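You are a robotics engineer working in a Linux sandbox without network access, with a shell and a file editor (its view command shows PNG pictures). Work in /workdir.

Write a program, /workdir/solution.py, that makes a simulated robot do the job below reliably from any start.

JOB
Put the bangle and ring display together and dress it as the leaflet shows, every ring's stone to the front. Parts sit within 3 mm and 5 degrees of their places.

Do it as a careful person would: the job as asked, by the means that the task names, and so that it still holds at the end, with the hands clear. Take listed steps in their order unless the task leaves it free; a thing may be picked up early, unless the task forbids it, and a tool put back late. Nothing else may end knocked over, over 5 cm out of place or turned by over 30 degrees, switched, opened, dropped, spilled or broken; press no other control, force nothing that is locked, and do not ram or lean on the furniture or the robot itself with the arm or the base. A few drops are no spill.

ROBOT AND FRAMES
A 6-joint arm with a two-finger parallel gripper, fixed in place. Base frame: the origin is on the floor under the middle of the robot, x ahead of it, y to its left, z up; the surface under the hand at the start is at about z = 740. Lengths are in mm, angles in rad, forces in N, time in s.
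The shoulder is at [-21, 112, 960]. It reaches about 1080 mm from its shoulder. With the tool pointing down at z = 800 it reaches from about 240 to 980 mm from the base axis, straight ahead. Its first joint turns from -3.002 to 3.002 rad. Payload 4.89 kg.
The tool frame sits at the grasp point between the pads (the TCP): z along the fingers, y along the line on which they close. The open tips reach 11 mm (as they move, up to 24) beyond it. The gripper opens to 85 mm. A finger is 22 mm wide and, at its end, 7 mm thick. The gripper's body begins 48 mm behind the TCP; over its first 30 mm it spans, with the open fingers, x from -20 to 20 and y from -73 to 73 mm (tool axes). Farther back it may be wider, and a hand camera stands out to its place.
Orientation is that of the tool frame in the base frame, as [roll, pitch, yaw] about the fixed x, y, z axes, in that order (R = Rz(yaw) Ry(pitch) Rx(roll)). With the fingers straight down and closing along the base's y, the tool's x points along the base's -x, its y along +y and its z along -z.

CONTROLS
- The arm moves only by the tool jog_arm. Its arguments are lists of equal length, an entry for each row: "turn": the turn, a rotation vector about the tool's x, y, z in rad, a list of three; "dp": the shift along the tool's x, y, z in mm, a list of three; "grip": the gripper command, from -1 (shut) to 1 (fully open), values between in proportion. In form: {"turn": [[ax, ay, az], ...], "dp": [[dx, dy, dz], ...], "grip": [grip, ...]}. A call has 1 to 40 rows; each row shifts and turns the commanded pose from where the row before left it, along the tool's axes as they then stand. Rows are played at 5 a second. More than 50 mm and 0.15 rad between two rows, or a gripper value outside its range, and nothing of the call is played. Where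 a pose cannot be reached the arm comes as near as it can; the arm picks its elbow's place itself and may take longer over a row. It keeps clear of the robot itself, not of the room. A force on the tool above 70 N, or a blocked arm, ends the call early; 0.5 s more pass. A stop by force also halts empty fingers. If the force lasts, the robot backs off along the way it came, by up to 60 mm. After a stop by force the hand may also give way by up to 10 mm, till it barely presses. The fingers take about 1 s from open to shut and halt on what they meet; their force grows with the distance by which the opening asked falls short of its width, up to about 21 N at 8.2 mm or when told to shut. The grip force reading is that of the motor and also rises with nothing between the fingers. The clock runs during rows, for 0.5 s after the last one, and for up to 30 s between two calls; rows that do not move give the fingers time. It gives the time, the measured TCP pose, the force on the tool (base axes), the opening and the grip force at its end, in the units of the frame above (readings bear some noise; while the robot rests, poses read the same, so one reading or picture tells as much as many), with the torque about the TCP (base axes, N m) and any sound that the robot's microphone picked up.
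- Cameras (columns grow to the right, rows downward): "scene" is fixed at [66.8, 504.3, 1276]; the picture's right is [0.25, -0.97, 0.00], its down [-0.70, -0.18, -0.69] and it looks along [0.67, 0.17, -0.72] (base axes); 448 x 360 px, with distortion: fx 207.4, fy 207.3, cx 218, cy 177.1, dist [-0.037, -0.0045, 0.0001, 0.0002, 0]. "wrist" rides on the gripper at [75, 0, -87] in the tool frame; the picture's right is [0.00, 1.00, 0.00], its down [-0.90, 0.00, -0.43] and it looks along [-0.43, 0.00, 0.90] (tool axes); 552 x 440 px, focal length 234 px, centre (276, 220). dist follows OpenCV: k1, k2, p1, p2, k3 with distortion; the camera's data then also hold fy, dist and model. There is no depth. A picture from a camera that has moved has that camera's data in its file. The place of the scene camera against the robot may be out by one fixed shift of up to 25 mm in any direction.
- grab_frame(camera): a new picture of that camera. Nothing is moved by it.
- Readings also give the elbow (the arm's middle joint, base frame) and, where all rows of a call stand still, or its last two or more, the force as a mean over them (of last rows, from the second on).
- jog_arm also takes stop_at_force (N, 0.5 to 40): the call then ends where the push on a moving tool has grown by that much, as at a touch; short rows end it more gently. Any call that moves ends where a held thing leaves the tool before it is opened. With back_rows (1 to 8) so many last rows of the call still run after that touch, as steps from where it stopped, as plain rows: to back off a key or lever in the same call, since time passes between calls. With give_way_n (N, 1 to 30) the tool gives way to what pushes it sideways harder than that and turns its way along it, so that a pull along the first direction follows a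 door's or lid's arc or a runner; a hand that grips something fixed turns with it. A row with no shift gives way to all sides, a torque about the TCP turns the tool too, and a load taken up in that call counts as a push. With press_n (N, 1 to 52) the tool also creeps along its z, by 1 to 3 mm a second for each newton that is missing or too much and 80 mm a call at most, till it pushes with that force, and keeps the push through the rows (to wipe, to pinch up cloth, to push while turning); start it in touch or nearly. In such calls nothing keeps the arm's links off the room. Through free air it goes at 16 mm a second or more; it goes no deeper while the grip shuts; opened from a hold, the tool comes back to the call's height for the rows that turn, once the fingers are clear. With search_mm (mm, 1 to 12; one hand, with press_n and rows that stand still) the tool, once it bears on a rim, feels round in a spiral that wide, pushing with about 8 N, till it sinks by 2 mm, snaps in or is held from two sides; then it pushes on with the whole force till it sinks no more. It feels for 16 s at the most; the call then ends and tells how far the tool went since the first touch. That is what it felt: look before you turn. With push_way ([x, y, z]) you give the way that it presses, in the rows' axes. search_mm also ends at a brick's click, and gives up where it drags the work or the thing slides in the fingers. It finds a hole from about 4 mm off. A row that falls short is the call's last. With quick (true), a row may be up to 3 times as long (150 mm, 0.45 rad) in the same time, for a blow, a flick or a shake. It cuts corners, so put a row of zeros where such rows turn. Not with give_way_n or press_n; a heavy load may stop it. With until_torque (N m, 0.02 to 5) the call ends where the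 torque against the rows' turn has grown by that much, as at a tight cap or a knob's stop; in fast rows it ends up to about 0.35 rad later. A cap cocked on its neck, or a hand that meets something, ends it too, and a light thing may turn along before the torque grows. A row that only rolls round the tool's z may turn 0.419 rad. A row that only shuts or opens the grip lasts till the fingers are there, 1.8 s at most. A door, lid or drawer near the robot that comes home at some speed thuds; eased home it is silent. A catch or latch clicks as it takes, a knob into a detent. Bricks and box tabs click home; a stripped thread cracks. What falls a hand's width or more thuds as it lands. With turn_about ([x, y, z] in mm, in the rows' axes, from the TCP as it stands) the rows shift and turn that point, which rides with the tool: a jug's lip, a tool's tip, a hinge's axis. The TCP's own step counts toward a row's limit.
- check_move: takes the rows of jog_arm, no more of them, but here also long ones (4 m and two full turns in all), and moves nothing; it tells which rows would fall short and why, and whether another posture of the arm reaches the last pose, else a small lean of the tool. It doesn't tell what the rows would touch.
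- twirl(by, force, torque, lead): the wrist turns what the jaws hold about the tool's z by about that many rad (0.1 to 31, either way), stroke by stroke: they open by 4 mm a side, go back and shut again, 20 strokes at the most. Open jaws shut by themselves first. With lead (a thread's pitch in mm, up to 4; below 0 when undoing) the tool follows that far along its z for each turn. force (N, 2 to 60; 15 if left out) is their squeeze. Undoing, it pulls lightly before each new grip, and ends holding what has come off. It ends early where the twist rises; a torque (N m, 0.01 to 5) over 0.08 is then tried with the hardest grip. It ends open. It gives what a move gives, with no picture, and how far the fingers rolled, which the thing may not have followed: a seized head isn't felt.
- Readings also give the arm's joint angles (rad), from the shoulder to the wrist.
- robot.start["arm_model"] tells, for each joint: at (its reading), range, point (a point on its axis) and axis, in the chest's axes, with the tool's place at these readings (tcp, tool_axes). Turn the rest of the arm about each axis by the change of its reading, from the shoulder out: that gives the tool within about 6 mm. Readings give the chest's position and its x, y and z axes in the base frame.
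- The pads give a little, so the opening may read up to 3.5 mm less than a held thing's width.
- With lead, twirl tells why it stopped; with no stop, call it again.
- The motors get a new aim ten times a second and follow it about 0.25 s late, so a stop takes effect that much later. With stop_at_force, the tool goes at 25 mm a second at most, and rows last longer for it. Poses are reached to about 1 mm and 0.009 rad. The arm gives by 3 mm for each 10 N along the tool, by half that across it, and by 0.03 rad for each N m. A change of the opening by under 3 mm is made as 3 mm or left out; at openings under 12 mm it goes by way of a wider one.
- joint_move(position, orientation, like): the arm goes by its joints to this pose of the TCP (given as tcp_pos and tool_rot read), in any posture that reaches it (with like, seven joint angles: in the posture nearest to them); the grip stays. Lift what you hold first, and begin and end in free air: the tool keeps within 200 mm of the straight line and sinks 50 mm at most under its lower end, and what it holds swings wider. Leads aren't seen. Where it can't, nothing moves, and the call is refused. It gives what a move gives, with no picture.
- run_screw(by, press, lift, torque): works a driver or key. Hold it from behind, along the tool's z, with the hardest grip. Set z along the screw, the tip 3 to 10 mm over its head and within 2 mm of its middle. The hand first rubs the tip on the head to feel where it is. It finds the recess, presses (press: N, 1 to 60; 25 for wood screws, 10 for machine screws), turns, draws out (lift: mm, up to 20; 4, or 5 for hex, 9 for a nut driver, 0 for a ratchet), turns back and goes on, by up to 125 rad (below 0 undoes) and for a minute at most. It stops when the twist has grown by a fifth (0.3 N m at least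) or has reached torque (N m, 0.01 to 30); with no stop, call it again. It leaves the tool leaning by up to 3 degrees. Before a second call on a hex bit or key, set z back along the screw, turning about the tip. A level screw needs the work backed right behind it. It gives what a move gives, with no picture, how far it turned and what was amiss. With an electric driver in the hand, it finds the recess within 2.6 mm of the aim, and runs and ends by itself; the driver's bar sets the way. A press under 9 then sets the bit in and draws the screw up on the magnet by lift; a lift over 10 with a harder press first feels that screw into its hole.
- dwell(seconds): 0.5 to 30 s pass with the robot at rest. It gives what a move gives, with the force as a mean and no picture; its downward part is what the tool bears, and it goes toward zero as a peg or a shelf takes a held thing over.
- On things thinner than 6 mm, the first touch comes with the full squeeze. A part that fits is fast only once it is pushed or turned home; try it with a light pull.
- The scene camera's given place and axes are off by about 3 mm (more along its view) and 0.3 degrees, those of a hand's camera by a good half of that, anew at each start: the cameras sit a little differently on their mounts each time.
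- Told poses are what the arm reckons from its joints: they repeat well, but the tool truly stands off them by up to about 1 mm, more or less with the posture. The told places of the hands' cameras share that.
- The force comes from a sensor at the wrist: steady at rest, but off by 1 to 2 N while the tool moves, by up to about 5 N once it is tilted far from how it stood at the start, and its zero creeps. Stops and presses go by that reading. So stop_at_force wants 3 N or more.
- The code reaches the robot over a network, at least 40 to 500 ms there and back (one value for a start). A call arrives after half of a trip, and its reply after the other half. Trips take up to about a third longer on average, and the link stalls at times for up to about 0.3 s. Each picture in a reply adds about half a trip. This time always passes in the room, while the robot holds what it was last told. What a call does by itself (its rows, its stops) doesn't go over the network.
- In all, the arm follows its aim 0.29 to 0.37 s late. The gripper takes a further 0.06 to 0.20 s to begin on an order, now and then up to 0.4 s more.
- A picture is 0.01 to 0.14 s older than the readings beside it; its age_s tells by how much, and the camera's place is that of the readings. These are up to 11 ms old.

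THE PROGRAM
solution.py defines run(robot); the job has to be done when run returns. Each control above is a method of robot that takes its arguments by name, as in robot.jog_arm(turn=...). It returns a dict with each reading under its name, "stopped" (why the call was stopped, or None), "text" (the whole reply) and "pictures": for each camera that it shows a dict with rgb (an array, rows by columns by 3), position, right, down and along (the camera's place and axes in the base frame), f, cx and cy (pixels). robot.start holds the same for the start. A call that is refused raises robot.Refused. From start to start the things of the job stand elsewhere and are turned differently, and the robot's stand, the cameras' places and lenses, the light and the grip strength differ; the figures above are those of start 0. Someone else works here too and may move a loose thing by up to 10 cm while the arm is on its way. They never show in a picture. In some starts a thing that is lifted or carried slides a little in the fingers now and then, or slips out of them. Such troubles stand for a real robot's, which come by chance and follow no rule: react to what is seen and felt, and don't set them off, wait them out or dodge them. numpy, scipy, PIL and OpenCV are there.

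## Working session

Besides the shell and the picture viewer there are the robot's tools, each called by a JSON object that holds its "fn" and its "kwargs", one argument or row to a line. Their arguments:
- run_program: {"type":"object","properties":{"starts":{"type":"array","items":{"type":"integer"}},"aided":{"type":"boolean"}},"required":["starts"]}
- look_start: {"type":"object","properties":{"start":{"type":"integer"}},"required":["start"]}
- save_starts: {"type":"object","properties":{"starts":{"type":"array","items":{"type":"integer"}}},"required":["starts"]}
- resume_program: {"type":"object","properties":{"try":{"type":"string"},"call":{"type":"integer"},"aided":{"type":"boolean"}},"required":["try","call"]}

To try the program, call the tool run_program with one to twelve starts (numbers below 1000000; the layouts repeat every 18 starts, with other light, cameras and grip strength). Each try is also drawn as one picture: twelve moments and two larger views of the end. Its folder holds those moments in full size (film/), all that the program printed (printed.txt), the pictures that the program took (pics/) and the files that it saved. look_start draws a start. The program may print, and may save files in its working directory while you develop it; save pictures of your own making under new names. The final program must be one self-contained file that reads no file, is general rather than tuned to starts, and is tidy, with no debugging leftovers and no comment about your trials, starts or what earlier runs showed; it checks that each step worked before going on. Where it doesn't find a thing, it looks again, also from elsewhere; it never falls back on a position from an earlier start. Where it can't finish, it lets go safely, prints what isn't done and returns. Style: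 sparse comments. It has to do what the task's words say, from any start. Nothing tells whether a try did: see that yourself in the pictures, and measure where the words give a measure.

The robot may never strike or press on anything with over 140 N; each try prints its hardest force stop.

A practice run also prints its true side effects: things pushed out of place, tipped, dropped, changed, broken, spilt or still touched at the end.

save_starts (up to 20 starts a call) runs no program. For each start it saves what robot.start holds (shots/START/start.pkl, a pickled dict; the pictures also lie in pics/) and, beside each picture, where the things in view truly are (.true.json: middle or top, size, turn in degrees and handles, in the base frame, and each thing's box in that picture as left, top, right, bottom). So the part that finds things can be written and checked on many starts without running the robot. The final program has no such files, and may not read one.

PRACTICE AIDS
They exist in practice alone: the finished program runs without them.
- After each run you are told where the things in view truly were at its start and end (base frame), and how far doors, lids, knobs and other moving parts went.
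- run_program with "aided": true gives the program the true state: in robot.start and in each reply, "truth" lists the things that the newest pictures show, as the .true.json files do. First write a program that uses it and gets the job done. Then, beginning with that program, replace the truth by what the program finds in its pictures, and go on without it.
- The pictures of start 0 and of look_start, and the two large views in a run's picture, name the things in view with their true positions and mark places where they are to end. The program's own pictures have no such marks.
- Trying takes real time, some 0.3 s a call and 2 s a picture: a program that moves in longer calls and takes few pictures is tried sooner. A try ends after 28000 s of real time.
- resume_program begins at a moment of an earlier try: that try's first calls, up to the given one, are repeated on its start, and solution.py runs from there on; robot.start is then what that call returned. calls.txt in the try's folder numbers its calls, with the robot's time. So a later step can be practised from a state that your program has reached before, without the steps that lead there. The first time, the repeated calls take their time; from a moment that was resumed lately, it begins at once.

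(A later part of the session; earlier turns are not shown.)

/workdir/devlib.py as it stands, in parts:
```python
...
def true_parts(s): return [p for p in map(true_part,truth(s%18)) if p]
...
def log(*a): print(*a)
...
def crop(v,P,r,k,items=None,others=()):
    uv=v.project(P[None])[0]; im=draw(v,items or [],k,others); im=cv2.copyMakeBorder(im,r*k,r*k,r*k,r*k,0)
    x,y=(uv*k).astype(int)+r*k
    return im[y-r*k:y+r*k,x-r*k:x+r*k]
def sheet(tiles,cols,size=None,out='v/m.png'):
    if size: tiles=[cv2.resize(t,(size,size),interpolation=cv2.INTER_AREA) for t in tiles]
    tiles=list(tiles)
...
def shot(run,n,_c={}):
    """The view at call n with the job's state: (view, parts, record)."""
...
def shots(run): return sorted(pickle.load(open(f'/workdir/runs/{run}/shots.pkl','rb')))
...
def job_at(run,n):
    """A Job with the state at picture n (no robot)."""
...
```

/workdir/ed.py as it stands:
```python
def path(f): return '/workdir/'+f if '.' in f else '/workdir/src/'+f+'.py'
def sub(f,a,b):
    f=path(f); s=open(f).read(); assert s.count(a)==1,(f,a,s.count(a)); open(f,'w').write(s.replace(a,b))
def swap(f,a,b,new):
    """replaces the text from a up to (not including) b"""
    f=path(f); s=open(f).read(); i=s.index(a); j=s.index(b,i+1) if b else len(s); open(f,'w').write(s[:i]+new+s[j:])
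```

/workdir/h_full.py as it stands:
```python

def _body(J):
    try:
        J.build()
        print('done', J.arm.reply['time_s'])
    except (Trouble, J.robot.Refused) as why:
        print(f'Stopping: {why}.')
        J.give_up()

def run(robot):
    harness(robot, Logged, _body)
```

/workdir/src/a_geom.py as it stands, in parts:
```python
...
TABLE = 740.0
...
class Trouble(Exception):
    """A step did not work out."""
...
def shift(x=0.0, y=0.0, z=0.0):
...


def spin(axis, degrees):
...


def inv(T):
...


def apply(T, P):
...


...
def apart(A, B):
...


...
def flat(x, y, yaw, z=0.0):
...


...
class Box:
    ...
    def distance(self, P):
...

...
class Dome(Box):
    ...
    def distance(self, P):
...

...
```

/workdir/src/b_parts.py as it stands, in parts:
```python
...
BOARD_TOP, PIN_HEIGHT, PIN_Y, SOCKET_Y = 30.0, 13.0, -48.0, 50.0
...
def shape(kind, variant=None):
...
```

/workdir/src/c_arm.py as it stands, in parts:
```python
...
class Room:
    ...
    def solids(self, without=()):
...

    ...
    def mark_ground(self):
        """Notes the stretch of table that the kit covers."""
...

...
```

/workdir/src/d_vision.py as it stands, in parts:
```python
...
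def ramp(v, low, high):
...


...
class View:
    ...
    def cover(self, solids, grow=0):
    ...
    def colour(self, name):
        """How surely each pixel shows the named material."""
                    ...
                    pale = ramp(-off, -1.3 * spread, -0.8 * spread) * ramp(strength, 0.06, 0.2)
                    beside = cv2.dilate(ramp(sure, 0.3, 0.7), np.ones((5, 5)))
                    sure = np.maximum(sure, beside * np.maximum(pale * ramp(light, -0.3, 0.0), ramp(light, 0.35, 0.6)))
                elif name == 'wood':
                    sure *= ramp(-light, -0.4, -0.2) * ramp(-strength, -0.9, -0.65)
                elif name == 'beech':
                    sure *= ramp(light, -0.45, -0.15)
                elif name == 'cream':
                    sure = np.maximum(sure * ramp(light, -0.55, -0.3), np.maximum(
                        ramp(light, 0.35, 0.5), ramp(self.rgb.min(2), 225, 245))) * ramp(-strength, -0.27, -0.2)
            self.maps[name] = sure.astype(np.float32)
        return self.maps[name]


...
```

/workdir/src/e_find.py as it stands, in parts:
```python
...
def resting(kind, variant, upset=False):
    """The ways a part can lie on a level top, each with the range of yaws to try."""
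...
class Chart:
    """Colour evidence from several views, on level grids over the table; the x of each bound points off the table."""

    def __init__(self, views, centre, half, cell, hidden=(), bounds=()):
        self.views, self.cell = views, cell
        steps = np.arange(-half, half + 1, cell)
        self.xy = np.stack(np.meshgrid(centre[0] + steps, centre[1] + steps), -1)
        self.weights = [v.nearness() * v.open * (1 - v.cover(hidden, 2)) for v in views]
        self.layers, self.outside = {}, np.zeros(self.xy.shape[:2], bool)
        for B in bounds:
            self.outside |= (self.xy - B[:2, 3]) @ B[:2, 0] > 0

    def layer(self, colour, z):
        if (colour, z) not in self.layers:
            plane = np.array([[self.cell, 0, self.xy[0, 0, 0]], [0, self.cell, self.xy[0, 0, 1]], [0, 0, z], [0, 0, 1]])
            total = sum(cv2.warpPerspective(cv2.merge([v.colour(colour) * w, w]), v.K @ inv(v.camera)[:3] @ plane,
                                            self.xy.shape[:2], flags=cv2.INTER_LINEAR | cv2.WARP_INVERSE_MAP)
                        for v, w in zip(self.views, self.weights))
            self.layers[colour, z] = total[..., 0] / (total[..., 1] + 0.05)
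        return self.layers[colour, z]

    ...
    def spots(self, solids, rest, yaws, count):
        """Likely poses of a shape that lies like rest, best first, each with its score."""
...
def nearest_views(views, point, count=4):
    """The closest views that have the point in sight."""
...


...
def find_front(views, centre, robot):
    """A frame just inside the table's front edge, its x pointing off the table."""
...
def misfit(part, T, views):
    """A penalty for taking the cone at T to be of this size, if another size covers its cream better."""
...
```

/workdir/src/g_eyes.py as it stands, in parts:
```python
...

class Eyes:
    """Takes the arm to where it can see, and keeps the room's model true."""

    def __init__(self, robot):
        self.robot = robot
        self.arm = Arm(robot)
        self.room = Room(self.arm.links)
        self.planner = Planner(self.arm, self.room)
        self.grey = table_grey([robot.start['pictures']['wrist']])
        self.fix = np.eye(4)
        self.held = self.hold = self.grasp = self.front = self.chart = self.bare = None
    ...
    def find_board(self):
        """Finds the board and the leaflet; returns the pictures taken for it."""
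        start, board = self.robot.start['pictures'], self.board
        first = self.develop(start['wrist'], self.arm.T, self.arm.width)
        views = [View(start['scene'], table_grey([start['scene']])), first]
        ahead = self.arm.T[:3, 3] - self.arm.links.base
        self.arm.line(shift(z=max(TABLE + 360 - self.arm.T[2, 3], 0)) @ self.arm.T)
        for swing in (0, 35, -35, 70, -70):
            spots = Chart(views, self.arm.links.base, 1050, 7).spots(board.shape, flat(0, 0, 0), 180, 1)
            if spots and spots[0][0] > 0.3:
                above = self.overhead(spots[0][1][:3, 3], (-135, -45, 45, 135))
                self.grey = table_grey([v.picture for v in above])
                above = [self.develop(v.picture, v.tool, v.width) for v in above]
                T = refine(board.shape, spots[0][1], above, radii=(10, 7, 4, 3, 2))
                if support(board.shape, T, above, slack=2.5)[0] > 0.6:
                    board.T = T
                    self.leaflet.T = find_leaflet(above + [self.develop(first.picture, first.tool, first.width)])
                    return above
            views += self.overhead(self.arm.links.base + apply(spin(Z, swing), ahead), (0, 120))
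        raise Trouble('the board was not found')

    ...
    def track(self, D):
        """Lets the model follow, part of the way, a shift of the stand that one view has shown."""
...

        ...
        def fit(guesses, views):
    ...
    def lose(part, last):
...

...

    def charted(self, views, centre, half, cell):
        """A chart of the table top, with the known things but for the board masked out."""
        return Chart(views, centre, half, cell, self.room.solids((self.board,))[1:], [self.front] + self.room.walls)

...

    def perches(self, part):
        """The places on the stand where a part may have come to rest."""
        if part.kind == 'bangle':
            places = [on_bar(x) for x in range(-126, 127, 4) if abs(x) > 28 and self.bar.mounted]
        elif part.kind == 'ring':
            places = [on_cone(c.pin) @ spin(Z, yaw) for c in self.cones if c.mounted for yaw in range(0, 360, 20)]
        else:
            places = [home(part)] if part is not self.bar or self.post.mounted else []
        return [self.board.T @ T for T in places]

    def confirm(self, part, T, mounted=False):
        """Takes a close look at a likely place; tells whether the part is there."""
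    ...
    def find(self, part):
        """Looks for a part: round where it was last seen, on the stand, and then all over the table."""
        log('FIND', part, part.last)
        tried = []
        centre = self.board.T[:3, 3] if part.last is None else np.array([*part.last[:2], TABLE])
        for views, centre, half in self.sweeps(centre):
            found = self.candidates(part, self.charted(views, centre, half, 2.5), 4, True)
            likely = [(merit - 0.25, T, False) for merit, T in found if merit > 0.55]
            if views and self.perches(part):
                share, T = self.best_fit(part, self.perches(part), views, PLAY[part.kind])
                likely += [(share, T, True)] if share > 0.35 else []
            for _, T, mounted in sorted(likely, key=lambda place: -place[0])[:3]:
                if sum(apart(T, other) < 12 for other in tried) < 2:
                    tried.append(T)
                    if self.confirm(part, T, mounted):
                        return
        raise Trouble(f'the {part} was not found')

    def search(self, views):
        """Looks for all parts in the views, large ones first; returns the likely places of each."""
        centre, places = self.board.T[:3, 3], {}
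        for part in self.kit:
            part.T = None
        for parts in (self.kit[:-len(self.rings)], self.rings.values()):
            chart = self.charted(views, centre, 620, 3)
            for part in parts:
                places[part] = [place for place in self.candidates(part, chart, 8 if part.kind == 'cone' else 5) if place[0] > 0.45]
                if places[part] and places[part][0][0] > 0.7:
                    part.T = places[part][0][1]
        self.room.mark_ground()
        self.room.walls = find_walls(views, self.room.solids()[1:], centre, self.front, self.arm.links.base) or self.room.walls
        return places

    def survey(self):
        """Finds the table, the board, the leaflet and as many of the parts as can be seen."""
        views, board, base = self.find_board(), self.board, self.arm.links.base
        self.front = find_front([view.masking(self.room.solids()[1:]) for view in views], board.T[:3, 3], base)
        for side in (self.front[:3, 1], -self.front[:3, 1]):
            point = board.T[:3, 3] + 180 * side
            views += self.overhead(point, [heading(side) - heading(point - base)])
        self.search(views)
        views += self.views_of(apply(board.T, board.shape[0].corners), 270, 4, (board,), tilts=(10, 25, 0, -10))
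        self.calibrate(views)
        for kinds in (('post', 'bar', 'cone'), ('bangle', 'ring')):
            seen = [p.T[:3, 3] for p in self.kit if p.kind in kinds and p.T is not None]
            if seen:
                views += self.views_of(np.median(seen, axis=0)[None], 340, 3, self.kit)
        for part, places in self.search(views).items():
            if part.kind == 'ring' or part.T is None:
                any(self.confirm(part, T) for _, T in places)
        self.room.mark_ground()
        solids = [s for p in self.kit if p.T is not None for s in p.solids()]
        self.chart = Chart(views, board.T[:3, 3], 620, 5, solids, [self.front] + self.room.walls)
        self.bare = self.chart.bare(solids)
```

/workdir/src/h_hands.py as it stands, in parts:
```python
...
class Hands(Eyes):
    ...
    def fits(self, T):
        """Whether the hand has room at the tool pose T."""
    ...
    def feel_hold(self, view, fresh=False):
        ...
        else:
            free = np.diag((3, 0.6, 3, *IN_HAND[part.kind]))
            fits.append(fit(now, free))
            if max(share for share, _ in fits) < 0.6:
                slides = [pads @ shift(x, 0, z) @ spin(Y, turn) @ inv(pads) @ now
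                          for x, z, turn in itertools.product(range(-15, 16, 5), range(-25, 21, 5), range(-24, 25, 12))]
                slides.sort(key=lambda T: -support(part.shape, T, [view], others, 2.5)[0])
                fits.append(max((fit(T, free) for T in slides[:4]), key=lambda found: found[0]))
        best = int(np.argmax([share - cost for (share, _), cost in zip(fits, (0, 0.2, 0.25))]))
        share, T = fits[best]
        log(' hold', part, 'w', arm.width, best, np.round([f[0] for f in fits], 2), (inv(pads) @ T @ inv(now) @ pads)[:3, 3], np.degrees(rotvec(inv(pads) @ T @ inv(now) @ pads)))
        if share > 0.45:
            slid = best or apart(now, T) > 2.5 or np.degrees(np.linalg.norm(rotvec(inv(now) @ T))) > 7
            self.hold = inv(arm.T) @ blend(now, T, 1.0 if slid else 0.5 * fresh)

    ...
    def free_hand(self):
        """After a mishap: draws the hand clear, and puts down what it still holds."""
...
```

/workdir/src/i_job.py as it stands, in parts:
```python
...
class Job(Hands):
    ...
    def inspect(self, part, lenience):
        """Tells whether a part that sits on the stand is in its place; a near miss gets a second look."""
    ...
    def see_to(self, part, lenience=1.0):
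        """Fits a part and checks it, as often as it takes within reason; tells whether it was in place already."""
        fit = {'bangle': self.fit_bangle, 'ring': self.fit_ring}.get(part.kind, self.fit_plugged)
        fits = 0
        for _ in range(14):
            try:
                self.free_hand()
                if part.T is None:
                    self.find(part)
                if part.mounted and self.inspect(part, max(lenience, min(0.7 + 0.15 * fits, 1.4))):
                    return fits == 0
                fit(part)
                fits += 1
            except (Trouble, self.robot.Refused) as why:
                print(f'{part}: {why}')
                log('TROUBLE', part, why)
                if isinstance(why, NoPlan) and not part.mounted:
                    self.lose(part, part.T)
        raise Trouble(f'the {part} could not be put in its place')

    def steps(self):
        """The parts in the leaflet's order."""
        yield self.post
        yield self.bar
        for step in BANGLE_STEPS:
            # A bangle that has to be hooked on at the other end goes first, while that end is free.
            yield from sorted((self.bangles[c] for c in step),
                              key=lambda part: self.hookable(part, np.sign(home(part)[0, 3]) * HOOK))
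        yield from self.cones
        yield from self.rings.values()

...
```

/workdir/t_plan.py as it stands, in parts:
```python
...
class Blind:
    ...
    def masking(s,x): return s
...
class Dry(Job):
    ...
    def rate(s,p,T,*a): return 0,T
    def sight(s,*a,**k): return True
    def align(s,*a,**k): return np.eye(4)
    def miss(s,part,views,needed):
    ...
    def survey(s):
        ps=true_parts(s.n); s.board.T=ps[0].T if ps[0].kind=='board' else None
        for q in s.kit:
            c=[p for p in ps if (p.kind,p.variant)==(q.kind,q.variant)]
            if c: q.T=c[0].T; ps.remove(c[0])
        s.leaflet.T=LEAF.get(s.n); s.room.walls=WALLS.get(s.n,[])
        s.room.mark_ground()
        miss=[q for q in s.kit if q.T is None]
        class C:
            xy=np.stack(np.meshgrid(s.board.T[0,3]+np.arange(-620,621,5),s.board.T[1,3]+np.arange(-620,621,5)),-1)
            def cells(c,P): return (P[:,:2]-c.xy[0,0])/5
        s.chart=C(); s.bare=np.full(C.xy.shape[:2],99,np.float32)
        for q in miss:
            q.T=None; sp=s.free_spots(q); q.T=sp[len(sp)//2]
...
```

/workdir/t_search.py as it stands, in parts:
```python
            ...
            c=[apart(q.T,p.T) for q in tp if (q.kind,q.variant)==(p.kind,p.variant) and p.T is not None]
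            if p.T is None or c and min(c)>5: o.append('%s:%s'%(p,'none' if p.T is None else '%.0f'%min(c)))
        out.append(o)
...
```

View /workdir/v/m.png

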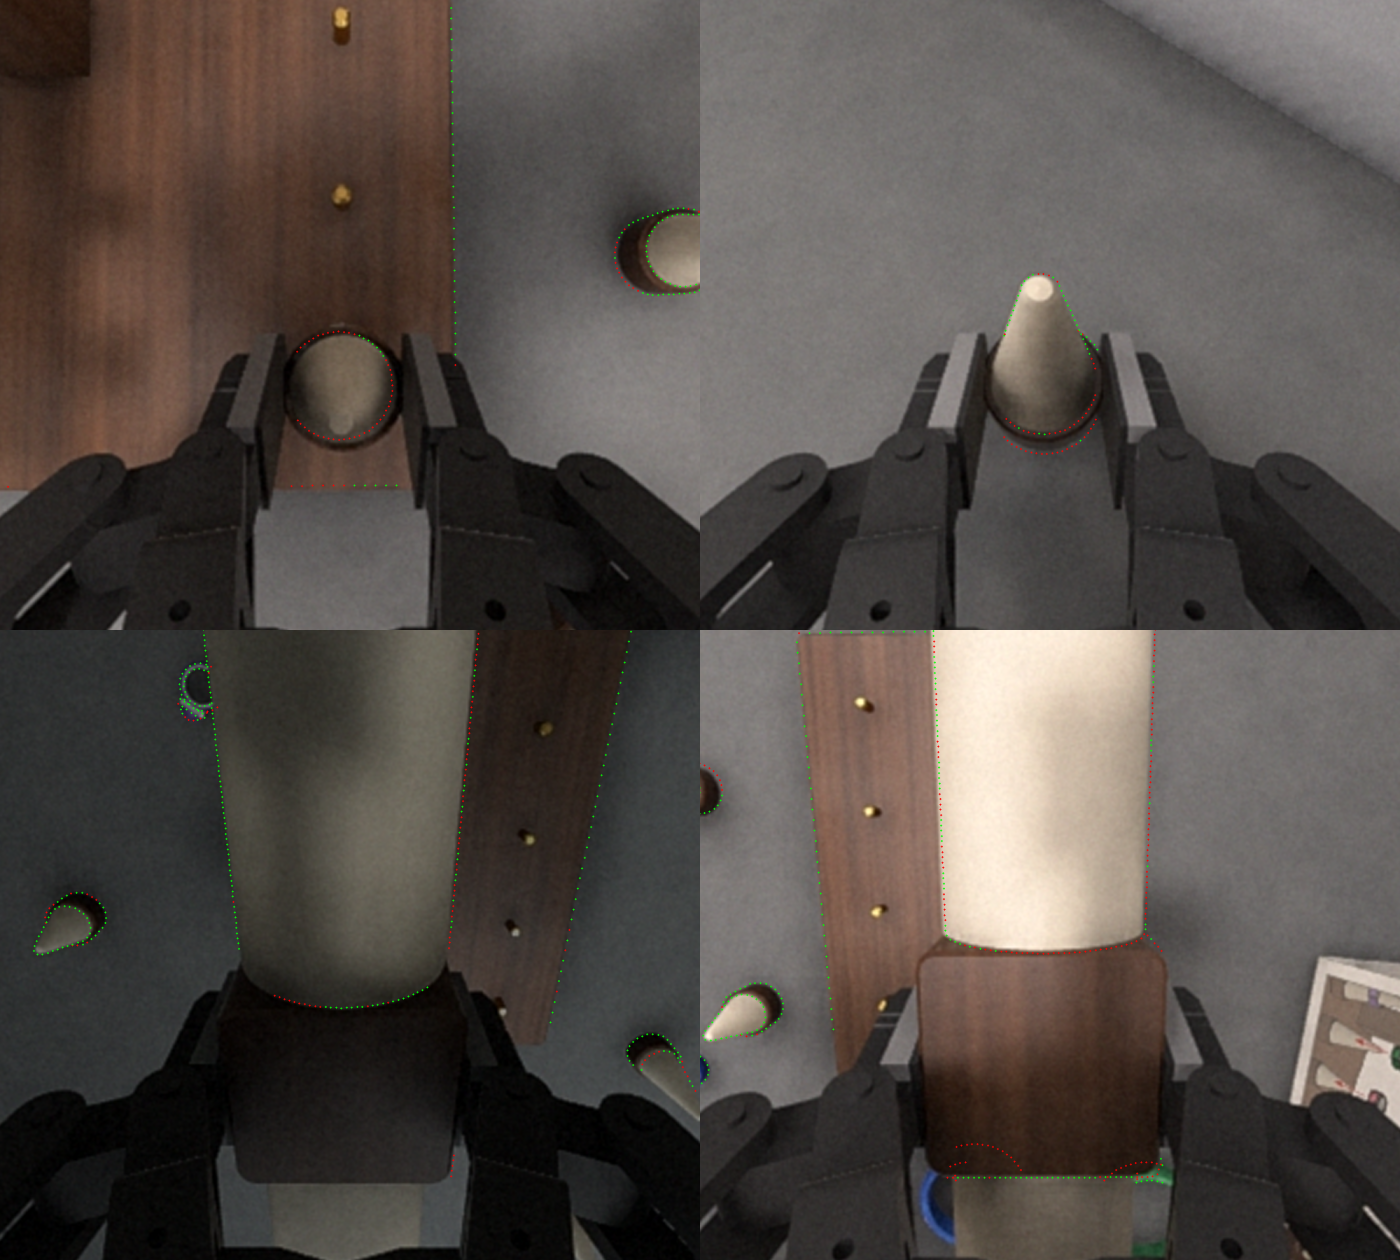

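```bash
cd /workdir && cat > t_tmp.py <<'EOF'
from devlib import *
np.set_printoptions(precision=2,suppress=True,linewidth=200)
for run,n in (('021_start17',335),('021_start17',56),('021_start15',97),('020_start6',452),('021_start11',384),('021_start16',80)):
    if n not in shots(run): n=min(shots(run),key=lambda k:abs(k-n))
    v,ps,r=shot(run,n); p=ps[r['held']] if r['held'] is not None else None
    if p is None: continue
    m=cv2.erode(v.cover([(s,T) for s,T in p.solids() if s.colour=='cream'][:2]),np.ones((5,5)))*(v.open>.5)*(1-v.cover([(s,T) for s,T in p.solids() if s.colour=='wood' and p.kind=='bar']))>0
    rest=(v.cover([x for q in ps if q.T is not None for x in q.solids()],6)==0)&(v.open>.5)&(v.light<-.3)&(v.strength<.3)
    wood=(cv2.erode(v.cover(ps[1].solids()[:1]),np.ones((9,9)))>0)&(v.open>.5)&(v.cover(p.solids(),4)==0)
    for name,k in (('cream',m),('dark rest',rest),('board',wood)):
        if k.sum()>50: print(run,n,name,k.sum(),'light',np.percentile(v.light[k],(5,25,50,90)),'strength',np.percentile(v.strength[k],(5,50,95)),'hue',np.percentile(v.hue[k],(10,50,90)).round())
EOF
python t_tmp.py
```

```text
021_start17 335 cream 1665 light [-1.07 -0.52 -0.22 -0.1 ] strength [0.14 0.19 0.22] hue [-64. -58. -52.]
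021_start17 335 dark rest 4317 light [-0.49 -0.41 -0.36 -0.31] strength [0.   0.01 0.03] hue [-145.    3.  117.]
021_start17 335 board 63039 light [-1.22 -0.72 -0.49 -0.28] strength [0.28 0.36 0.56] hue [-40. -34. -29.]
021_start17 56 cream 2232 light [-0.91 -0.43 -0.21  0.38] strength [0.11 0.14 0.17] hue [-65. -58. -51.]
021_start17 56 dark rest 5538 light [-0.54 -0.45 -0.37 -0.31] strength [0.   0.02 0.04] hue [-154.   40.  147.]
021_start15 97 cream 26442 light [-0.2  -0.04  0.22  0.54] strength [0.13 0.15 0.16] hue [-66. -58. -50.]
021_start15 97 dark rest 14771 light [-0.59 -0.41 -0.35 -0.31] strength [0.01 0.03 0.06] hue [-153.   28.  146.]
021_start15 97 board 13192 light [-0.79 -0.68 -0.56 -0.07] strength [0.19 0.33 0.43] hue [-41. -32. -23.]
020_start6 452 cream 1941 light [-0.54 -0.16  0.    0.31] strength [0.12 0.16 0.19] hue [-64. -60. -56.]
020_start6 452 dark rest 22346 light [-0.56 -0.49 -0.4  -0.31] strength [0.   0.01 0.04] hue [-144.   23.  151.]
020_start6 452 board 7817 light [-1.46 -1.32 -0.62 -0.5 ] strength [0.37 0.42 0.55] hue [-43. -38. -34.]
021_start16 80 cream 26628 light [0.32 0.55 0.65 0.72] strength [0.08 0.1  0.14] hue [-64. -60. -56.]
021_start16 80 dark rest 441 light [-0.98 -0.44 -0.34 -0.31] strength [0.   0.02 0.26] hue [-146.  -29.   97.]
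021_start16 80 board 12976 light [-0.48 -0.39 -0.29 -0.07] strength [0.28 0.34 0.43] hue [-38. -34. -30.]
```

```bash
cd /workdir && cat > e7.py <<'EOF'
from ed import *
sub('d_vision','''                    sure = np.maximum(sure * ramp(light, -0.55, -0.3), np.maximum(
                        ramp(light, 0.35, 0.5), ramp(self.rgb.min(2), 225, 245))) * ramp(-strength, -0.27, -0.2)
''','''                    shaded = ramp(-off, -19, -13) * ramp(strength, 0.08, 0.12) * ramp(light, -1.4, -1.0)
                    glaring = np.maximum(ramp(light, 0.35, 0.5), ramp(self.rgb.min(2), 225, 245))
                    sure = np.max([sure * ramp(light, -0.55, -0.3), shaded, glaring], axis=0) * ramp(-strength, -0.28, -0.22)
''')
sub('h_hands','''        best = int(np.argmax([share - cost for (share, _), cost in zip(fits, (0, 0.2, 0.25))]))
''','''        best = int(np.argmax([max(fits[0][0], 0.45)] + [share - cost for (share, _), cost in zip(fits[1:], (0.2, 0.25))]))
''')
EOF
PYTHONPATH=. python e7.py && (python t_hold.py cone | grep -v start6 & python t_hold.py bar > /tmp/c.txt; wait; cat /tmp/c.txt); (python t_search.py 021_start11 021_start15 021_start16 | sed 's/np.float32//g' & python t_search.py 021_start17 020_start6 020_start8 | sed 's/np.float32//g' > /tmp/c.txt; wait; cat /tmp/c.txt)
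```

```text
cone 105 rms before 69.22 after 69.83 max after 539.2; slid 3; steady share p10 0.68 median 0.84
021_start9 111 bar fit 1 [50 98] before [-2.4  0.1 -0.1] after [ 0.3 -0.6 -1.5] turn 0
021_start16 80 bar fit 1 [48 99] before [-2.2 -0.1  0.8] after [ 0.3  0.2 -0.7] turn 1
019_start4 93 bar fit 1 [43 85] before [-1.7 -0.9  0.6] after [-1.1 -2.  -1. ] turn 1
019_start4 95 bar fit 1 [57 89] before [-0.5  0.3  0. ] after [ 0.  -0.2 -2.3] turn 1
019_start5 77 bar fit 1 [61 94] before [-0.5  0.4  2.8] after [-0.3  0.3 -0.5] turn 0
019_start5 83 bar fit 1 [63 97] before [-0.7  0.1  2.8] after [-0.6  0.2 -0.6] turn 0
019_start5 85 bar fit 1 [61 95] before [-0.5  0.3  3.6] after [-0.3  0.2  0.3] turn 0
bar 32 rms before 1.76 after 1.49 max after 2.9; slid 7; steady share p10 0.51 median 0.82
021_start11 [['gilt bangle:10', 'red bangle:none', 'blue bangle:none', 'tall cone:5', 'orange ring:6', 'blue ring:211', 'purple ring:604', 'green ring:810'], ['green ring:810']] cones [[(1.06), (0.91), (0.7)], [(0.97), (0.97), (0.46)], [(1.06), (0.65)], [(0.97), (0.46)], [(0.91)]] 19s
021_start15 [['gilt bangle:none', 'short cone:none'], []] cones [[(1.18), (1.22), (0.69)], [(1.15), (1.16), (0.89)], [(1.19), (0.72)], [(1.16), (0.64)], [(1.22)]] 18s
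021_start16 [['orange ring:none'], ['orange ring:none', 'blue ring:none']] cones [[(1.1), (1.07), (0.66)], [(1.03), (1.0), (0.67)], [(1.0), (0.66)], [(1.0), (0.67)], [(1.07)]] 17s
021_start17 [[], []] cones [[(1.32), (1.26), (0.81)], [(1.29), (1.27), (1.1)], [(1.27), (0.92)], [(1.27), (0.77)], [(1.26)]] 18s
020_start6 [['blue ring:none'], ['orange ring:none']] cones [[(1.1), (0.99), (0.64)], [(0.99), (0.95), (0.51)], [(0.96), (0.8)], [(0.95), (0.63)], [(0.99)]] 19s
020_start8 [['short cone:none'], []] cones [[(1.33), (1.34), (0.91)], [(1.32), (1.34), (0.81)], [(1.36), (0.91)], [(1.34), (0.88)], [(1.34)]] 17s
```

```bash
cd /workdir && cat > t_tmp.py <<'EOF'
from devlib import *
import devlib,sys
np.set_printoptions(suppress=True,precision=2,linewidth=220)
tiles=[]
for run in ('021_start16','020_start6'):
    devlib.log=lambda *a:print(*a) if a[0] in(' front',' wall') or a[1] in (J.rings['orange'],J.rings['blue']) else None
    n=int(run.split('start')[1]); S=shots(run)[:14]; J,v,r=job_at(run,S[-1]); V=[shot(run,k)[0] for k in S]
    J.front=find_front([x.masking(J.board.solids()) for x in V[:4]],J.board.T[:3,3],J.arm.links.base)
    pl=J.search(V); tp=true_parts(n)
    for c in ('orange','blue'):
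        t=[q for q in tp if (q.kind,q.variant)==('ring',c)]
        if not t: continue
        T=t[0].T; J.rings[c].T=None; ch=J.charted(V,J.board.T[:3,3],620,3)
        print(c,T[:2,3],'inside by',-apply(inv(J.front),T[:3,3])[0],[(round(s,2),P[:2,3].round()) for s,P in ch.spots(J.rings[c].shape,flat(0,0,0,4.5),360,5)])
        for w in nearest_views(V,T[:3,3],4): tiles.append(crop(w,T[:3,3],20,6,[]))
sheet(tiles,4,240)
EOF
python t_tmp.py | sed 's/np.float32//g; s/array//g'
```

```text
 front -135.28717185024402 225.0 0.2
 candidates orange ring [(0.57, ([546., 130.]))]
 candidates blue ring [(0.68, ([515., 328.]))]
 wall 90 650.0 0.17
 wall 180 580.0 0.19
 wall 270 640.0 0.06
orange [545.4  130.64] inside by 170.55922102726646 [(0.27, ([222., 294.])), (0.24, ([441., 519.])), (0.23, ([546., 132.])), (0.2, ([249., 300.])), (0.19, ([321., 321.]))]
blue [515.81 327.81] inside by 288.25603189363903 [(0.17, ([513., 330.])), (0.08, ([492., 339.]))]
 front -135.03043565404403 355.0 0.23
 candidates orange ring []
 candidates blue ring [(0.77, ([446., 285.]))]
 wall 90 650.0 0.23
 wall 180 440.0 0.24
 wall 270 745.0 0.08
orange [578.83 200.44] inside by 239.1989049618349 [(0.3, ([544., 492.])), (0.21, ([448., 381.])), (0.19, ([442., 585.])), (0.19, ([493., 537.])), (0.18, ([382., 642.]))]
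```

View /workdir/v/m.png

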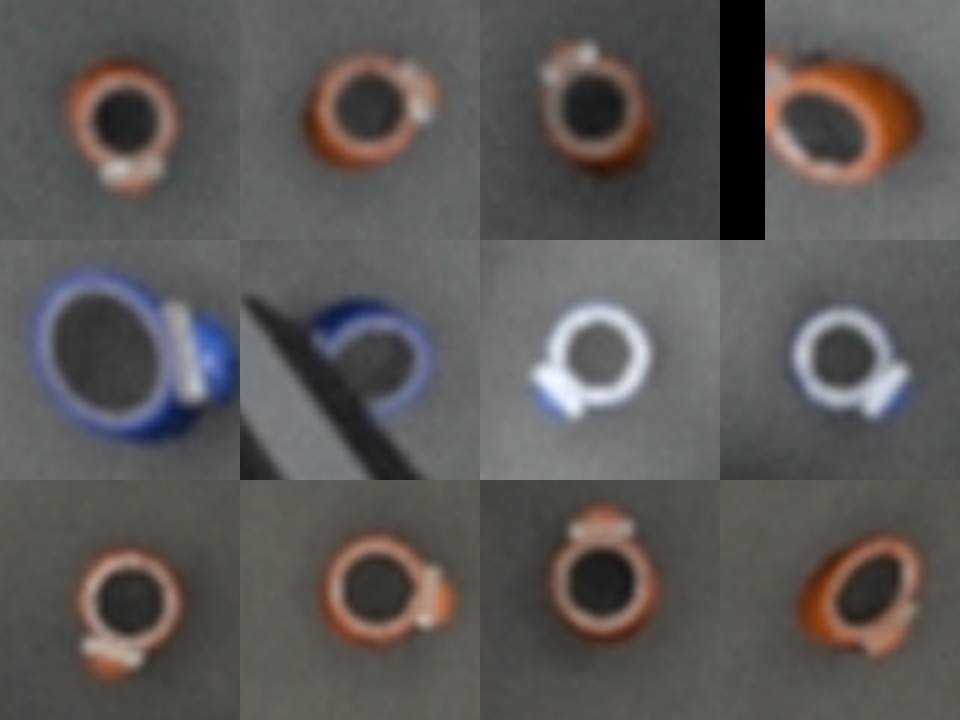

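```bash
cd /workdir && cat > e8.py <<'EOF'
from ed import *
sub('e_find','''    """Colour evidence from several views, on level grids over the table; the x of each bound points off the table."""

    def __init__(self, views, centre, half, cell, hidden=(), bounds=()):
        self.views, self.cell = views, cell
''','''    """Colour evidence from several views, on grids over the level top round centre; the x of each bound points off it."""

    def __init__(self, views, centre, half, cell, hidden=(), bounds=()):
        self.views, self.centre, self.cell = views, centre, cell
''')
sub('e_find','''            total = sum(cv2.warpPerspective(cv2.merge([v.colour(colour) * w, w]), v.K @ inv(v.camera)[:3] @ plane,
                                            self.xy.shape[:2], flags=cv2.INTER_LINEAR | cv2.WARP_INVERSE_MAP)
                        for v, w in zip(self.views, self.weights))
''','''            total = np.zeros(self.xy.shape)
            for view, weight in zip(self.views, self.weights):
                sure = view.colour(colour) * (1 - view.colour('wood') if colour in ('orange', 'beech') else 1)
                total += cv2.warpPerspective(cv2.merge([sure * weight, weight]), view.K @ inv(view.camera)[:3] @ plane,
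                                             self.xy.shape[:2], flags=cv2.INTER_LINEAR | cv2.WARP_INVERSE_MAP)
''')
swap('g_eyes',"    def charted(","    def perches(",'''    def table_chart(self, views, centre, half, cell):
        return Chart(views, centre, half, cell, self.room.solids()[1:], [self.front] + self.room.walls)

    def board_chart(self, views):
        sides = [self.board.T @ spin(Z, yaw) @ shift(self.board.shape[0].half[yaw // 90 % 2]) for yaw in range(0, 360, 90)]
        return Chart(views, apply(self.board.T, BOARD_TOP * Z), 240, 2.5, self.room.solids((self.board,))[1:], sides)

    def candidates(self, part, chart, count, upset=False):
        """Places in the chart where a part like this may lie, best first, as (merit, pose)."""
        known, found = self.room.solids((part,)), []
        twins = [p.T for p in self.kit if p.kind == part.kind and p is not part and p.T is not None]
        for rest, yaws in resting(part.kind, part.variant) + (resting(part.kind, part.variant, True) if upset else []):
            for score, T in chart.spots(part.shape, shift(z=chart.centre[2]) @ rest, yaws, count):
                if distance(known, apply(T, part.skin)).min() > -4:
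                    near = nearest_views(chart.views, T[:3, 3], 5)
                    share, T = self.rate(part, T, near, radii=(4, 3, 2, 2))
                    if all(apart(T, twin) > 18 for twin in twins):
                        found.append((share + score - misfit(part, T, near), T))
        found.sort(key=lambda place: np.linalg.norm(place[1][:3, 3] - chart.centre) / 1500 - place[0])
        log(' candidates', part, [(round(float(m), 2), T[:2, 3].round()) for m, T in found])
        return found

''')
sub('g_eyes','''            found = self.candidates(part, self.charted(views, centre, half, 2.5), 4, True)
            likely = [(merit - 0.25, T, False) for merit, T in found if merit > 0.55]
''','''            likely = [(merit - 0.25, T, False) for chart in (self.table_chart(views, centre, half, 2.5), self.board_chart(views))
                      for merit, T in self.candidates(part, chart, 4, True) if merit > 0.5]
''')
sub('g_eyes',"self.charted(views, centre, 620, 3)","self.table_chart(views, centre, 620, 3)")
sub('g_eyes','''        raise Trouble(f'the {part} was not found')

''','''        raise NotFound(f'the {part} was not found')

    def recount(self):
        """Looks again at each loose part, in case one has been taken for another or has moved, and finds what is missing."""
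        for part in self.kit:
            if part.T is not None and not part.mounted:
                part.last = part.T[:3, 3]
                self.confirm(part, part.T)
        self.find_missing()

    def find_missing(self):
        for part in self.kit:
            if part.T is None:
                with suppress(NotFound):
                    self.find(part)

''')
sub('g_eyes','''

class Eyes:''','''

class NotFound(Trouble):
    """A part is nowhere to be seen."""


class Eyes:''')
sub('g_eyes','''                any(self.confirm(part, T) for _, T in places)
        self.room.mark_ground()
''','''                any(self.confirm(part, T) for _, T in places)
        self.find_missing()
        self.room.mark_ground()
''')
swap('i_job',"        fits = 0\n","    def steps(",'''        fits, searches = 0, 0
        for _ in range(14):
            try:
                self.free_hand()
                if part.T is None and searches:
                    self.recount()
                if part.T is None:
                    self.find(part)
                if part.mounted and self.inspect(part, max(lenience, min(0.7 + 0.15 * fits, 1.4))):
                    return fits == 0
                fit(part)
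                fits += 1
            except (Trouble, self.robot.Refused) as why:
                print(f'{part}: {why}')
                log('TROUBLE', part, why)
                searches += isinstance(why, NotFound)
                if searches > 2:
                    break
                if isinstance(why, NoPlan) and not part.mounted:
                    self.lose(part, part.T)
        raise Trouble(f'the {part} could not be put in its place')

''')
EOF
PYTHONPATH=. python e8.py && (python t_search.py 021_start11 021_start15 021_start16 020_start9| sed 's/cones.*//' & python t_search.py 021_start17 020_start6 020_start8 020_start14 | sed 's/cones.*//' > /tmp/c.txt; wait; cat /tmp/c.txt); sed -i 's/def align(s,\*a,\*\*k): return np.eye(4)/def align(s,*a,**k): return np.eye(4)/' t_plan.py; python t_plan.py 9 17
```

```text
021_start11 [['gilt bangle:10', 'red bangle:none', 'blue bangle:none', 'tall cone:5', 'orange ring:none', 'blue ring:211', 'purple ring:604', 'green ring:810'], ['orange ring:none', 'green ring:810']] 
021_start15 [['gilt bangle:none', 'short cone:none', 'orange ring:none'], ['orange ring:none']] 
021_start16 [['orange ring:none'], ['orange ring:none', 'blue ring:none']] 
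020_start9 [['gilt bangle:5', 'red bangle:none', 'orange ring:none'], ['orange ring:none']] 
021_start17 [['orange ring:none'], ['orange ring:none']] 
020_start6 [['orange ring:none', 'blue ring:none'], ['orange ring:none']] 
020_start8 [['short cone:none', 'orange ring:none'], ['orange ring:none']] 
020_start14 [['orange ring:none'], []] Traceback (most recent call last):
  File "/workdir/t_plan.py", line 66, in <module>
    try: J.build(); res='ok'
         ~~~~~~~^^
  File "/workdir/src/i_job.py", line 224, in build
    self.see_to(part)
    ~~~~~~~~~~~^^^^^^
  File "/workdir/src/i_job.py", line 167, in see_to
    fit(part)
    ~~~^^^^^^
  File "/workdir/src/i_job.py", line 21, in fit_plugged
    goal = self.take(part, 'fit', home(part), way, [self.post if part is self.bar else self.board])
  File "/workdir/src/h_hands.py", line 210, in take
    return inv(self.board.T) @ self.pick(part, planning)
                               ~~~~~~~~~^^^^^^^^^^^^^^^^
  File "/workdir/src/h_hands.py", line 111, in pick
    log('  shut', arm.width, arm.reply['grip_force'], arm.force)
                             ~~~~~~~~~^^^^^^^^^^^^^^
KeyError: 'grip_force'
```

```bash
cd /workdir && cat > e9.py <<'EOF'
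from ed import *
sub('e_find',"(1 - view.colour('wood') if colour in ('orange', 'beech') else 1)","(1 - view.colour('wood') if self.centre[2] > TABLE + 15 else 1)")
sub('h_hands',"arm.reply['grip_force']","arm.reply.get('grip_force')")
sub('g_eyes',"Chart(views, self.arm.links.base, 1050, 7)","Chart(views, self.arm.links.base * (1, 1, 0), 1050, 7)")
sub('t_search.py',"'none' if p.T is None","'none%s'%[round(float(m),2) for m,_ in pl[p][:2]] if p.T is None")
EOF
PYTHONPATH=. python e9.py && (python t_search.py 021_start11 021_start15 021_start16 020_start9| sed 's/cones.*//' & python t_search.py 021_start17 020_start6 020_start8 020_start14 | sed 's/cones.*//' > /tmp/c.txt; wait; cat /tmp/c.txt); python t_plan.py 9 17
```

```text
021_start11 [['gilt bangle:10', 'red bangle:none[]', 'blue bangle:none[0.6]', 'tall cone:5', 'orange ring:6', 'blue ring:211', 'purple ring:604', 'green ring:810'], ['green ring:810']] 
021_start15 [['gilt bangle:none[0.61]', 'short cone:none[]'], []] 
021_start16 [['orange ring:none[0.6]'], ['orange ring:none[0.57]', 'blue ring:none[0.68]']] 
020_start9 [['gilt bangle:5', 'red bangle:none[0.56]', 'orange ring:none[0.58]'], []] 
021_start17 [[], []] 
020_start6 [['blue ring:none[0.69]'], ['orange ring:none[0.48]']] 
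020_start8 [['short cone:none[]'], []] 
020_start14 [[], []] 
9 ok robot 808 cpu 29 [] 4 [det 5 1.0s] [det 4 0.8s] [det 5 0.9s] [det 5 0.8s] [det 6 1.4s] [det 6 1.4s] [det 6 1.6s] [det 6 1.6s]
17 ok robot 847 cpu 26 ['RELOC medium cone'] 0 co:8 [det 5 1.0s] [det 6 1.0s] [det 5 0.7s] [det 6 1.4s] [det 6 1.6s]
```

```bash
cd /workdir && sed -i 's/if place\[0\] > 0.45\]/if place[0] > 0.4]/' src/g_eyes.py && cat src/*.py h_log.py h_full.py > solution.py && python -c "import solution" && grep -c "def recount" solution.py
```

```text
1
```

{"fn": "run_program", "kwargs": {
  "starts": [9,11,0,2,3],
  "aided": true
}}

```text
start 9: the program ran to its end; ended at 1215 s after 511 calls; force stops 0; side effects: none; picture: runs/022_start9/film.png
truly, at the start (base frame, mm): display board middle [301.0, 543.0, 761.0], turned -47.0 degrees; square post middle [160.0, 775.0, 754.0], turned 63.0 degrees; bangle bar middle [443.0, 764.0, 763.0], turned 116.0 degrees; jade bangle middle [572.0, 467.0, 747.0], turned -56.0 degrees; gilt bangle middle [592.0, 300.0, 747.0], turned -54.0 degrees; carnelian bangle middle [659.0, 378.0, 747.0], turned -35.0 degrees; lapis bangle middle [501.0, 379.0, 747.0], turned 158.0 degrees; short ring cone middle [37.0, 851.0, 766.0], turned -97.0 degrees; orange enamel ring middle [438.0, 156.0, 744.0], turned 176.0 degrees; medium ring cone middle [161.0, 881.0, 774.0], turned -35.0 degrees; blue enamel ring middle [285.0, 342.0, 744.0], turned -118.0 degrees; tall ring cone middle [88.0, 546.0, 782.0], turned -72.0 degrees; purple enamel ring middle [460.0, 599.0, 744.0], turned 19.0 degrees; medium ring cone middle [312.0, 895.0, 774.0], turned 24.0 degrees; green enamel ring middle [377.0, 330.0, 744.0], turned -45.0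 degrees; short ring cone middle [406.0, 632.0, 766.0], turned 40.0 degrees
truly, at the end (base frame, mm): display board middle [301.0, 543.0, 761.0], turned -47.0 degrees; square post middle [338.0, 577.0, 830.0], turned 133.0 degrees; bangle bar middle [337.0, 577.0, 913.0], turned 133.0 degrees; jade bangle middle [273.0, 647.0, 902.0], turned -137.0 degrees; gilt bangle middle [301.0, 616.0, 903.0], turned -137.0 degrees; carnelian bangle middle [375.0, 536.0, 903.0], turned 43.0 degrees; lapis bangle middle [403.0, 505.0, 902.0], turned 43.0 degrees; short ring cone middle [342.0, 428.0, 796.0], turned -144.0 degrees; orange enamel ring middle [188.0, 590.0, 804.0], turned -46.0 degrees; medium ring cone middle [304.0, 469.0, 804.0], turned -97.0 degrees; blue enamel ring middle [225.0, 549.0, 811.0], turned -47.0 degrees; tall ring cone middle [265.0, 510.0, 812.0], turned 121.0 degrees; purple enamel ring middle [263.0, 508.0, 816.0], turned -47.0 degrees; medium ring cone middle [228.0, 551.0, 804.0], turned 7.0 degrees; green enamel ring middle [301.0, 467.0, 810.0], turned -47.0 degrees; short ring cone middle [190.0, 593.0, 796.0], turned 82.0 degrees
done 1214.6

start 11: the program ran to its end; ended at 1355 s after 580 calls; force stops 0; side effects: none; picture: runs/022_start11/film.png
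truly, at the start (base frame, mm): display board middle [301.0, 569.0, 761.0], turned 140.0 degrees; square post middle [336.0, 755.0, 754.0], turned 42.0 degrees; bangle bar middle [386.0, 924.0, 763.0], turned 131.0 degrees; jade bangle middle [722.0, 443.0, 747.0], turned -47.0 degrees; gilt bangle middle [756.0, 280.0, 747.0], turned -42.0 degrees; carnelian bangle middle [839.0, 367.0, 747.0], turned -42.0 degrees; lapis bangle middle [578.0, 442.0, 747.0], turned -20.0 degrees; short ring cone middle [130.0, 759.0, 766.0], turned 19.0 degrees; orange enamel ring middle [636.0, 178.0, 744.0], turned -25.0 degrees; medium ring cone middle [453.0, 630.0, 774.0], turned -52.0 degrees; blue enamel ring middle [392.0, 335.0, 744.0], turned -95.0 degrees; tall ring cone middle [641.0, 690.0, 782.0], turned -22.0 degrees; purple enamel ring middle [554.0, 567.0, 744.0], turned 39.0 degrees; medium ring cone middle [189.0, 800.0, 774.0], turned -50.0 degrees; green enamel ring middle [600.0, 343.0, 744.0], turned -39.0 degrees; short ring cone middle [562.0, 682.0, 766.0], turned 167.0 degrees
truly, at the end (base frame, mm): display board middle [301.0, 569.0, 761.0], turned 140.0 degrees; square post middle [268.0, 530.0, 830.0], turned 50.0 degrees; bangle bar middle [269.0, 531.0, 913.0], turned 140.0 degrees; jade bangle middle [342.0, 468.0, 903.0], turned -130.0 degrees; gilt bangle middle [309.0, 496.0, 902.0], turned -130.0 degrees; carnelian bangle middle [228.0, 565.0, 903.0], turned 50.0 degrees; lapis bangle middle [194.0, 594.0, 902.0], turned -130.0 degrees; short ring cone middle [246.0, 677.0, 796.0], turned 129.0 degrees; orange enamel ring middle [420.0, 535.0, 804.0], turned 138.0 degrees; medium ring cone middle [374.0, 569.0, 804.0], turned 87.0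 degrees; blue enamel ring middle [377.0, 571.0, 810.0], turned 139.0 degrees; tall ring cone middle [332.0, 605.0, 812.0], turned 178.0 degrees; purple enamel ring middle [334.0, 608.0, 817.0], turned 138.0 degrees; medium ring cone middle [289.0, 641.0, 804.0], turned 59.0 degrees; green enamel ring middle [291.0, 644.0, 810.0], turned 139.0 degrees; short ring cone middle [417.0, 533.0, 796.0], turned 96.0 degrees
done 1354.1

start 0: the program ran to its end; ended at 1094 s after 521 calls; force stops 0; side effects: none; picture: runs/022_start0/film.png
truly, at the start (base frame, mm): display board middle [330.0, 456.0, 761.0], turned -138.0 degrees; square post middle [317.0, 760.0, 754.0], turned 48.0 degrees; bangle bar middle [393.0, 778.0, 763.0], turned -46.0 degrees; jade bangle middle [552.0, 451.0, 747.0], turned -50.0 degrees; gilt bangle middle [711.0, 245.0, 747.0], turned -64.0 degrees; carnelian bangle middle [773.0, 343.0, 747.0], turned -38.0 degrees; lapis bangle middle [677.0, 413.0, 747.0], turned -65.0 degrees; short ring cone middle [227.0, 537.0, 766.0], turned -99.0 degrees; orange enamel ring middle [535.0, 131.0, 744.0], turned -37.0 degrees; medium ring cone middle [258.0, 602.0, 774.0], turned -91.0 degrees; blue enamel ring middle [520.0, 317.0, 744.0], turned -106.0 degrees; tall ring cone middle [234.0, 752.0, 782.0], turned -119.0 degrees; purple enamel ring middle [623.0, 526.0, 744.0], turned 27.0 degrees; medium ring cone middle [520.0, 773.0, 774.0], turned 103.0 degrees; green enamel ring middle [586.0, 356.0, 744.0], turned -25.0 degrees; short ring cone middle [565.0, 613.0, 766.0], turned -18.0 degrees
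truly, at the end (base frame, mm): display board middle [330.0, 456.0, 761.0], turned -138.0 degrees; square post middle [364.0, 419.0, 830.0], turned 132.0 degrees; bangle bar middle [363.0, 419.0, 913.0], turned 42.0 degrees; jade bangle middle [436.0, 484.0, 903.0], turned -48.0 degrees; gilt bangle middle [403.0, 454.0, 903.0], turned -48.0 degrees; carnelian bangle middle [323.0, 383.0, 903.0], turned 132.0 degrees; lapis bangle middle [291.0, 353.0, 903.0], turned 132.0 degrees; short ring cone middle [381.0, 566.0, 796.0], turned 123.0 degrees; orange enamel ring middle [379.0, 569.0, 804.0], turned -138.0 degrees; medium ring cone middle [340.0, 529.0, 804.0], turned 70.0 degrees; blue enamel ring middle [337.0, 531.0, 810.0], turned -137.0 degrees; tall ring cone middle [298.0, 491.0, 812.0], turned 42.0 degrees; purple enamel ring middle [295.0, 494.0, 817.0], turned -137.0 degrees; medium ring cone middle [256.0, 454.0, 804.0], turned -34.0 degrees; green enamel ring middle [254.0, 456.0, 810.0], turned -138.0 degrees; short ring cone middle [215.0, 416.0, 796.0], turned -157.0 degrees
done 1093.4

start 2: the program ran to its end; ended at 1143 s after 566 calls; force stops 0; side effects: none; picture: runs/022_start2/film.png
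truly, at the start (base frame, mm): display board middle [365.0, 446.0, 761.0], turned -52.0 degrees; square post middle [252.0, 710.0, 754.0], turned 36.0 degrees; bangle bar middle [459.0, 785.0, 763.0], turned 121.0 degrees; jade bangle middle [638.0, 393.0, 747.0], turned -50.0 degrees; gilt bangle middle [661.0, 244.0, 747.0], turned -41.0 degrees; carnelian bangle middle [716.0, 323.0, 747.0], turned -45.0 degrees; lapis bangle middle [555.0, 317.0, 747.0], turned -46.0 degrees; short ring cone middle [409.0, 683.0, 766.0], turned 170.0 degrees; orange enamel ring middle [472.0, 136.0, 744.0], turned 3.0 degrees; medium ring cone middle [202.0, 608.0, 774.0], turned 152.0 degrees; blue enamel ring middle [347.0, 220.0, 744.0], turned 1.0 degrees; tall ring cone middle [258.0, 853.0, 782.0], turned -127.0 degrees; purple enamel ring middle [537.0, 593.0, 744.0], turned 60.0 degrees; medium ring cone middle [44.0, 730.0, 774.0], turned 54.0 degrees; green enamel ring middle [456.0, 221.0, 744.0], turned -78.0 degrees; short ring cone middle [481.0, 624.0, 766.0], turned -22.0 degrees
truly, at the end (base frame, mm): display board middle [364.0, 442.0, 761.0], turned -53.0 degrees; square post middle [404.0, 472.0, 830.0], turned 127.0 degrees; bangle bar middle [404.0, 472.0, 913.0], turned -53.0 degrees; jade bangle middle [346.0, 549.0, 902.0], turned -142.0 degrees; gilt bangle middle [372.0, 515.0, 902.0], turned 37.0 degrees; carnelian bangle middle [437.0, 429.0, 902.0], turned -143.0 degrees; lapis bangle middle [463.0, 395.0, 903.0], turned 38.0 degrees; short ring cone middle [394.0, 324.0, 796.0], turned -1.0 degrees; orange enamel ring middle [255.0, 500.0, 804.0], turned -52.0 degrees; medium ring cone middle [292.0, 457.0, 804.0], turned -7.0 degrees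; blue enamel ring middle [290.0, 455.0, 810.0], turned -52.0 degrees; tall ring cone middle [326.0, 413.0, 812.0], turned 166.0 degrees; purple enamel ring middle [323.0, 411.0, 817.0], turned -53.0 degrees; medium ring cone middle [360.0, 368.0, 804.0], turned -58.0 degrees; green enamel ring middle [357.0, 366.0, 810.0], turned -53.0 degrees; short ring cone middle [258.0, 502.0, 796.0], turned 0.0 degrees
bar: the bar does not go in
done 1143.1

start 3: the program ran to its end; ended at 1069 s after 491 calls; force stops 0; side effects: none; picture: runs/022_start3/film.png
truly, at the start (base frame, mm): display board middle [423.0, 440.0, 761.0], turned -45.0 degrees; square post middle [249.0, 699.0, 754.0], turned 30.0 degrees; bangle bar middle [534.0, 633.0, 763.0], turned -84.0 degrees; jade bangle middle [686.0, 375.0, 747.0], turned -54.0 degrees; gilt bangle middle [693.0, 212.0, 747.0], turned -62.0 degrees; carnelian bangle middle [762.0, 295.0, 747.0], turned -43.0 degrees; lapis bangle middle [614.0, 282.0, 747.0], turned -57.0 degrees; short ring cone middle [336.0, 256.0, 766.0], turned 74.0 degrees; orange enamel ring middle [702.0, 103.0, 744.0], turned -4.0 degrees; medium ring cone middle [398.0, 814.0, 774.0], turned 97.0 degrees; blue enamel ring middle [397.0, 205.0, 744.0], turned -99.0 degrees; tall ring cone middle [71.0, 627.0, 782.0], turned 111.0 degrees; purple enamel ring middle [608.0, 507.0, 744.0], turned 138.0 degrees; medium ring cone middle [266.0, 558.0, 774.0], turned -28.0 degrees; green enamel ring middle [509.0, 209.0, 744.0], turned -63.0 degrees; short ring cone middle [191.0, 490.0, 766.0], turned 104.0 degrees
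truly, at the end (base frame, mm): display board middle [421.0, 440.0, 761.0], turned -44.0 degrees; square post middle [456.0, 476.0, 830.0], turned 136.0 degrees; bangle bar middle [456.0, 476.0, 913.0], turned -44.0 degrees; jade bangle middle [387.0, 542.0, 903.0], turned 46.0 degrees; gilt bangle middle [416.0, 514.0, 903.0], turned -134.0 degrees; carnelian bangle middle [496.0, 438.0, 902.0], turned -134.0 degrees; lapis bangle middle [527.0, 408.0, 903.0], turned 45.0 degrees; short ring cone middle [308.0, 484.0, 796.0], turned 134.0 degrees; orange enamel ring middle [305.0, 481.0, 804.0], turned -45.0 degrees; medium ring cone middle [428.0, 367.0, 804.0], turned 53.0 degrees; blue enamel ring middle [345.0, 442.0, 810.0], turned -44.0 degrees; tall ring cone middle [388.0, 405.0, 812.0], turned -10.0 degrees; purple enamel ring middle [385.0, 403.0, 817.0], turned -45.0 degrees; medium ring cone middle [348.0, 445.0, 804.0], turned 179.0 degrees; green enamel ring middle [426.0, 364.0, 810.0], turned -44.0 degrees; short ring cone middle [468.0, 328.0, 796.0], turned -57.0 degrees
done 1068.6
```

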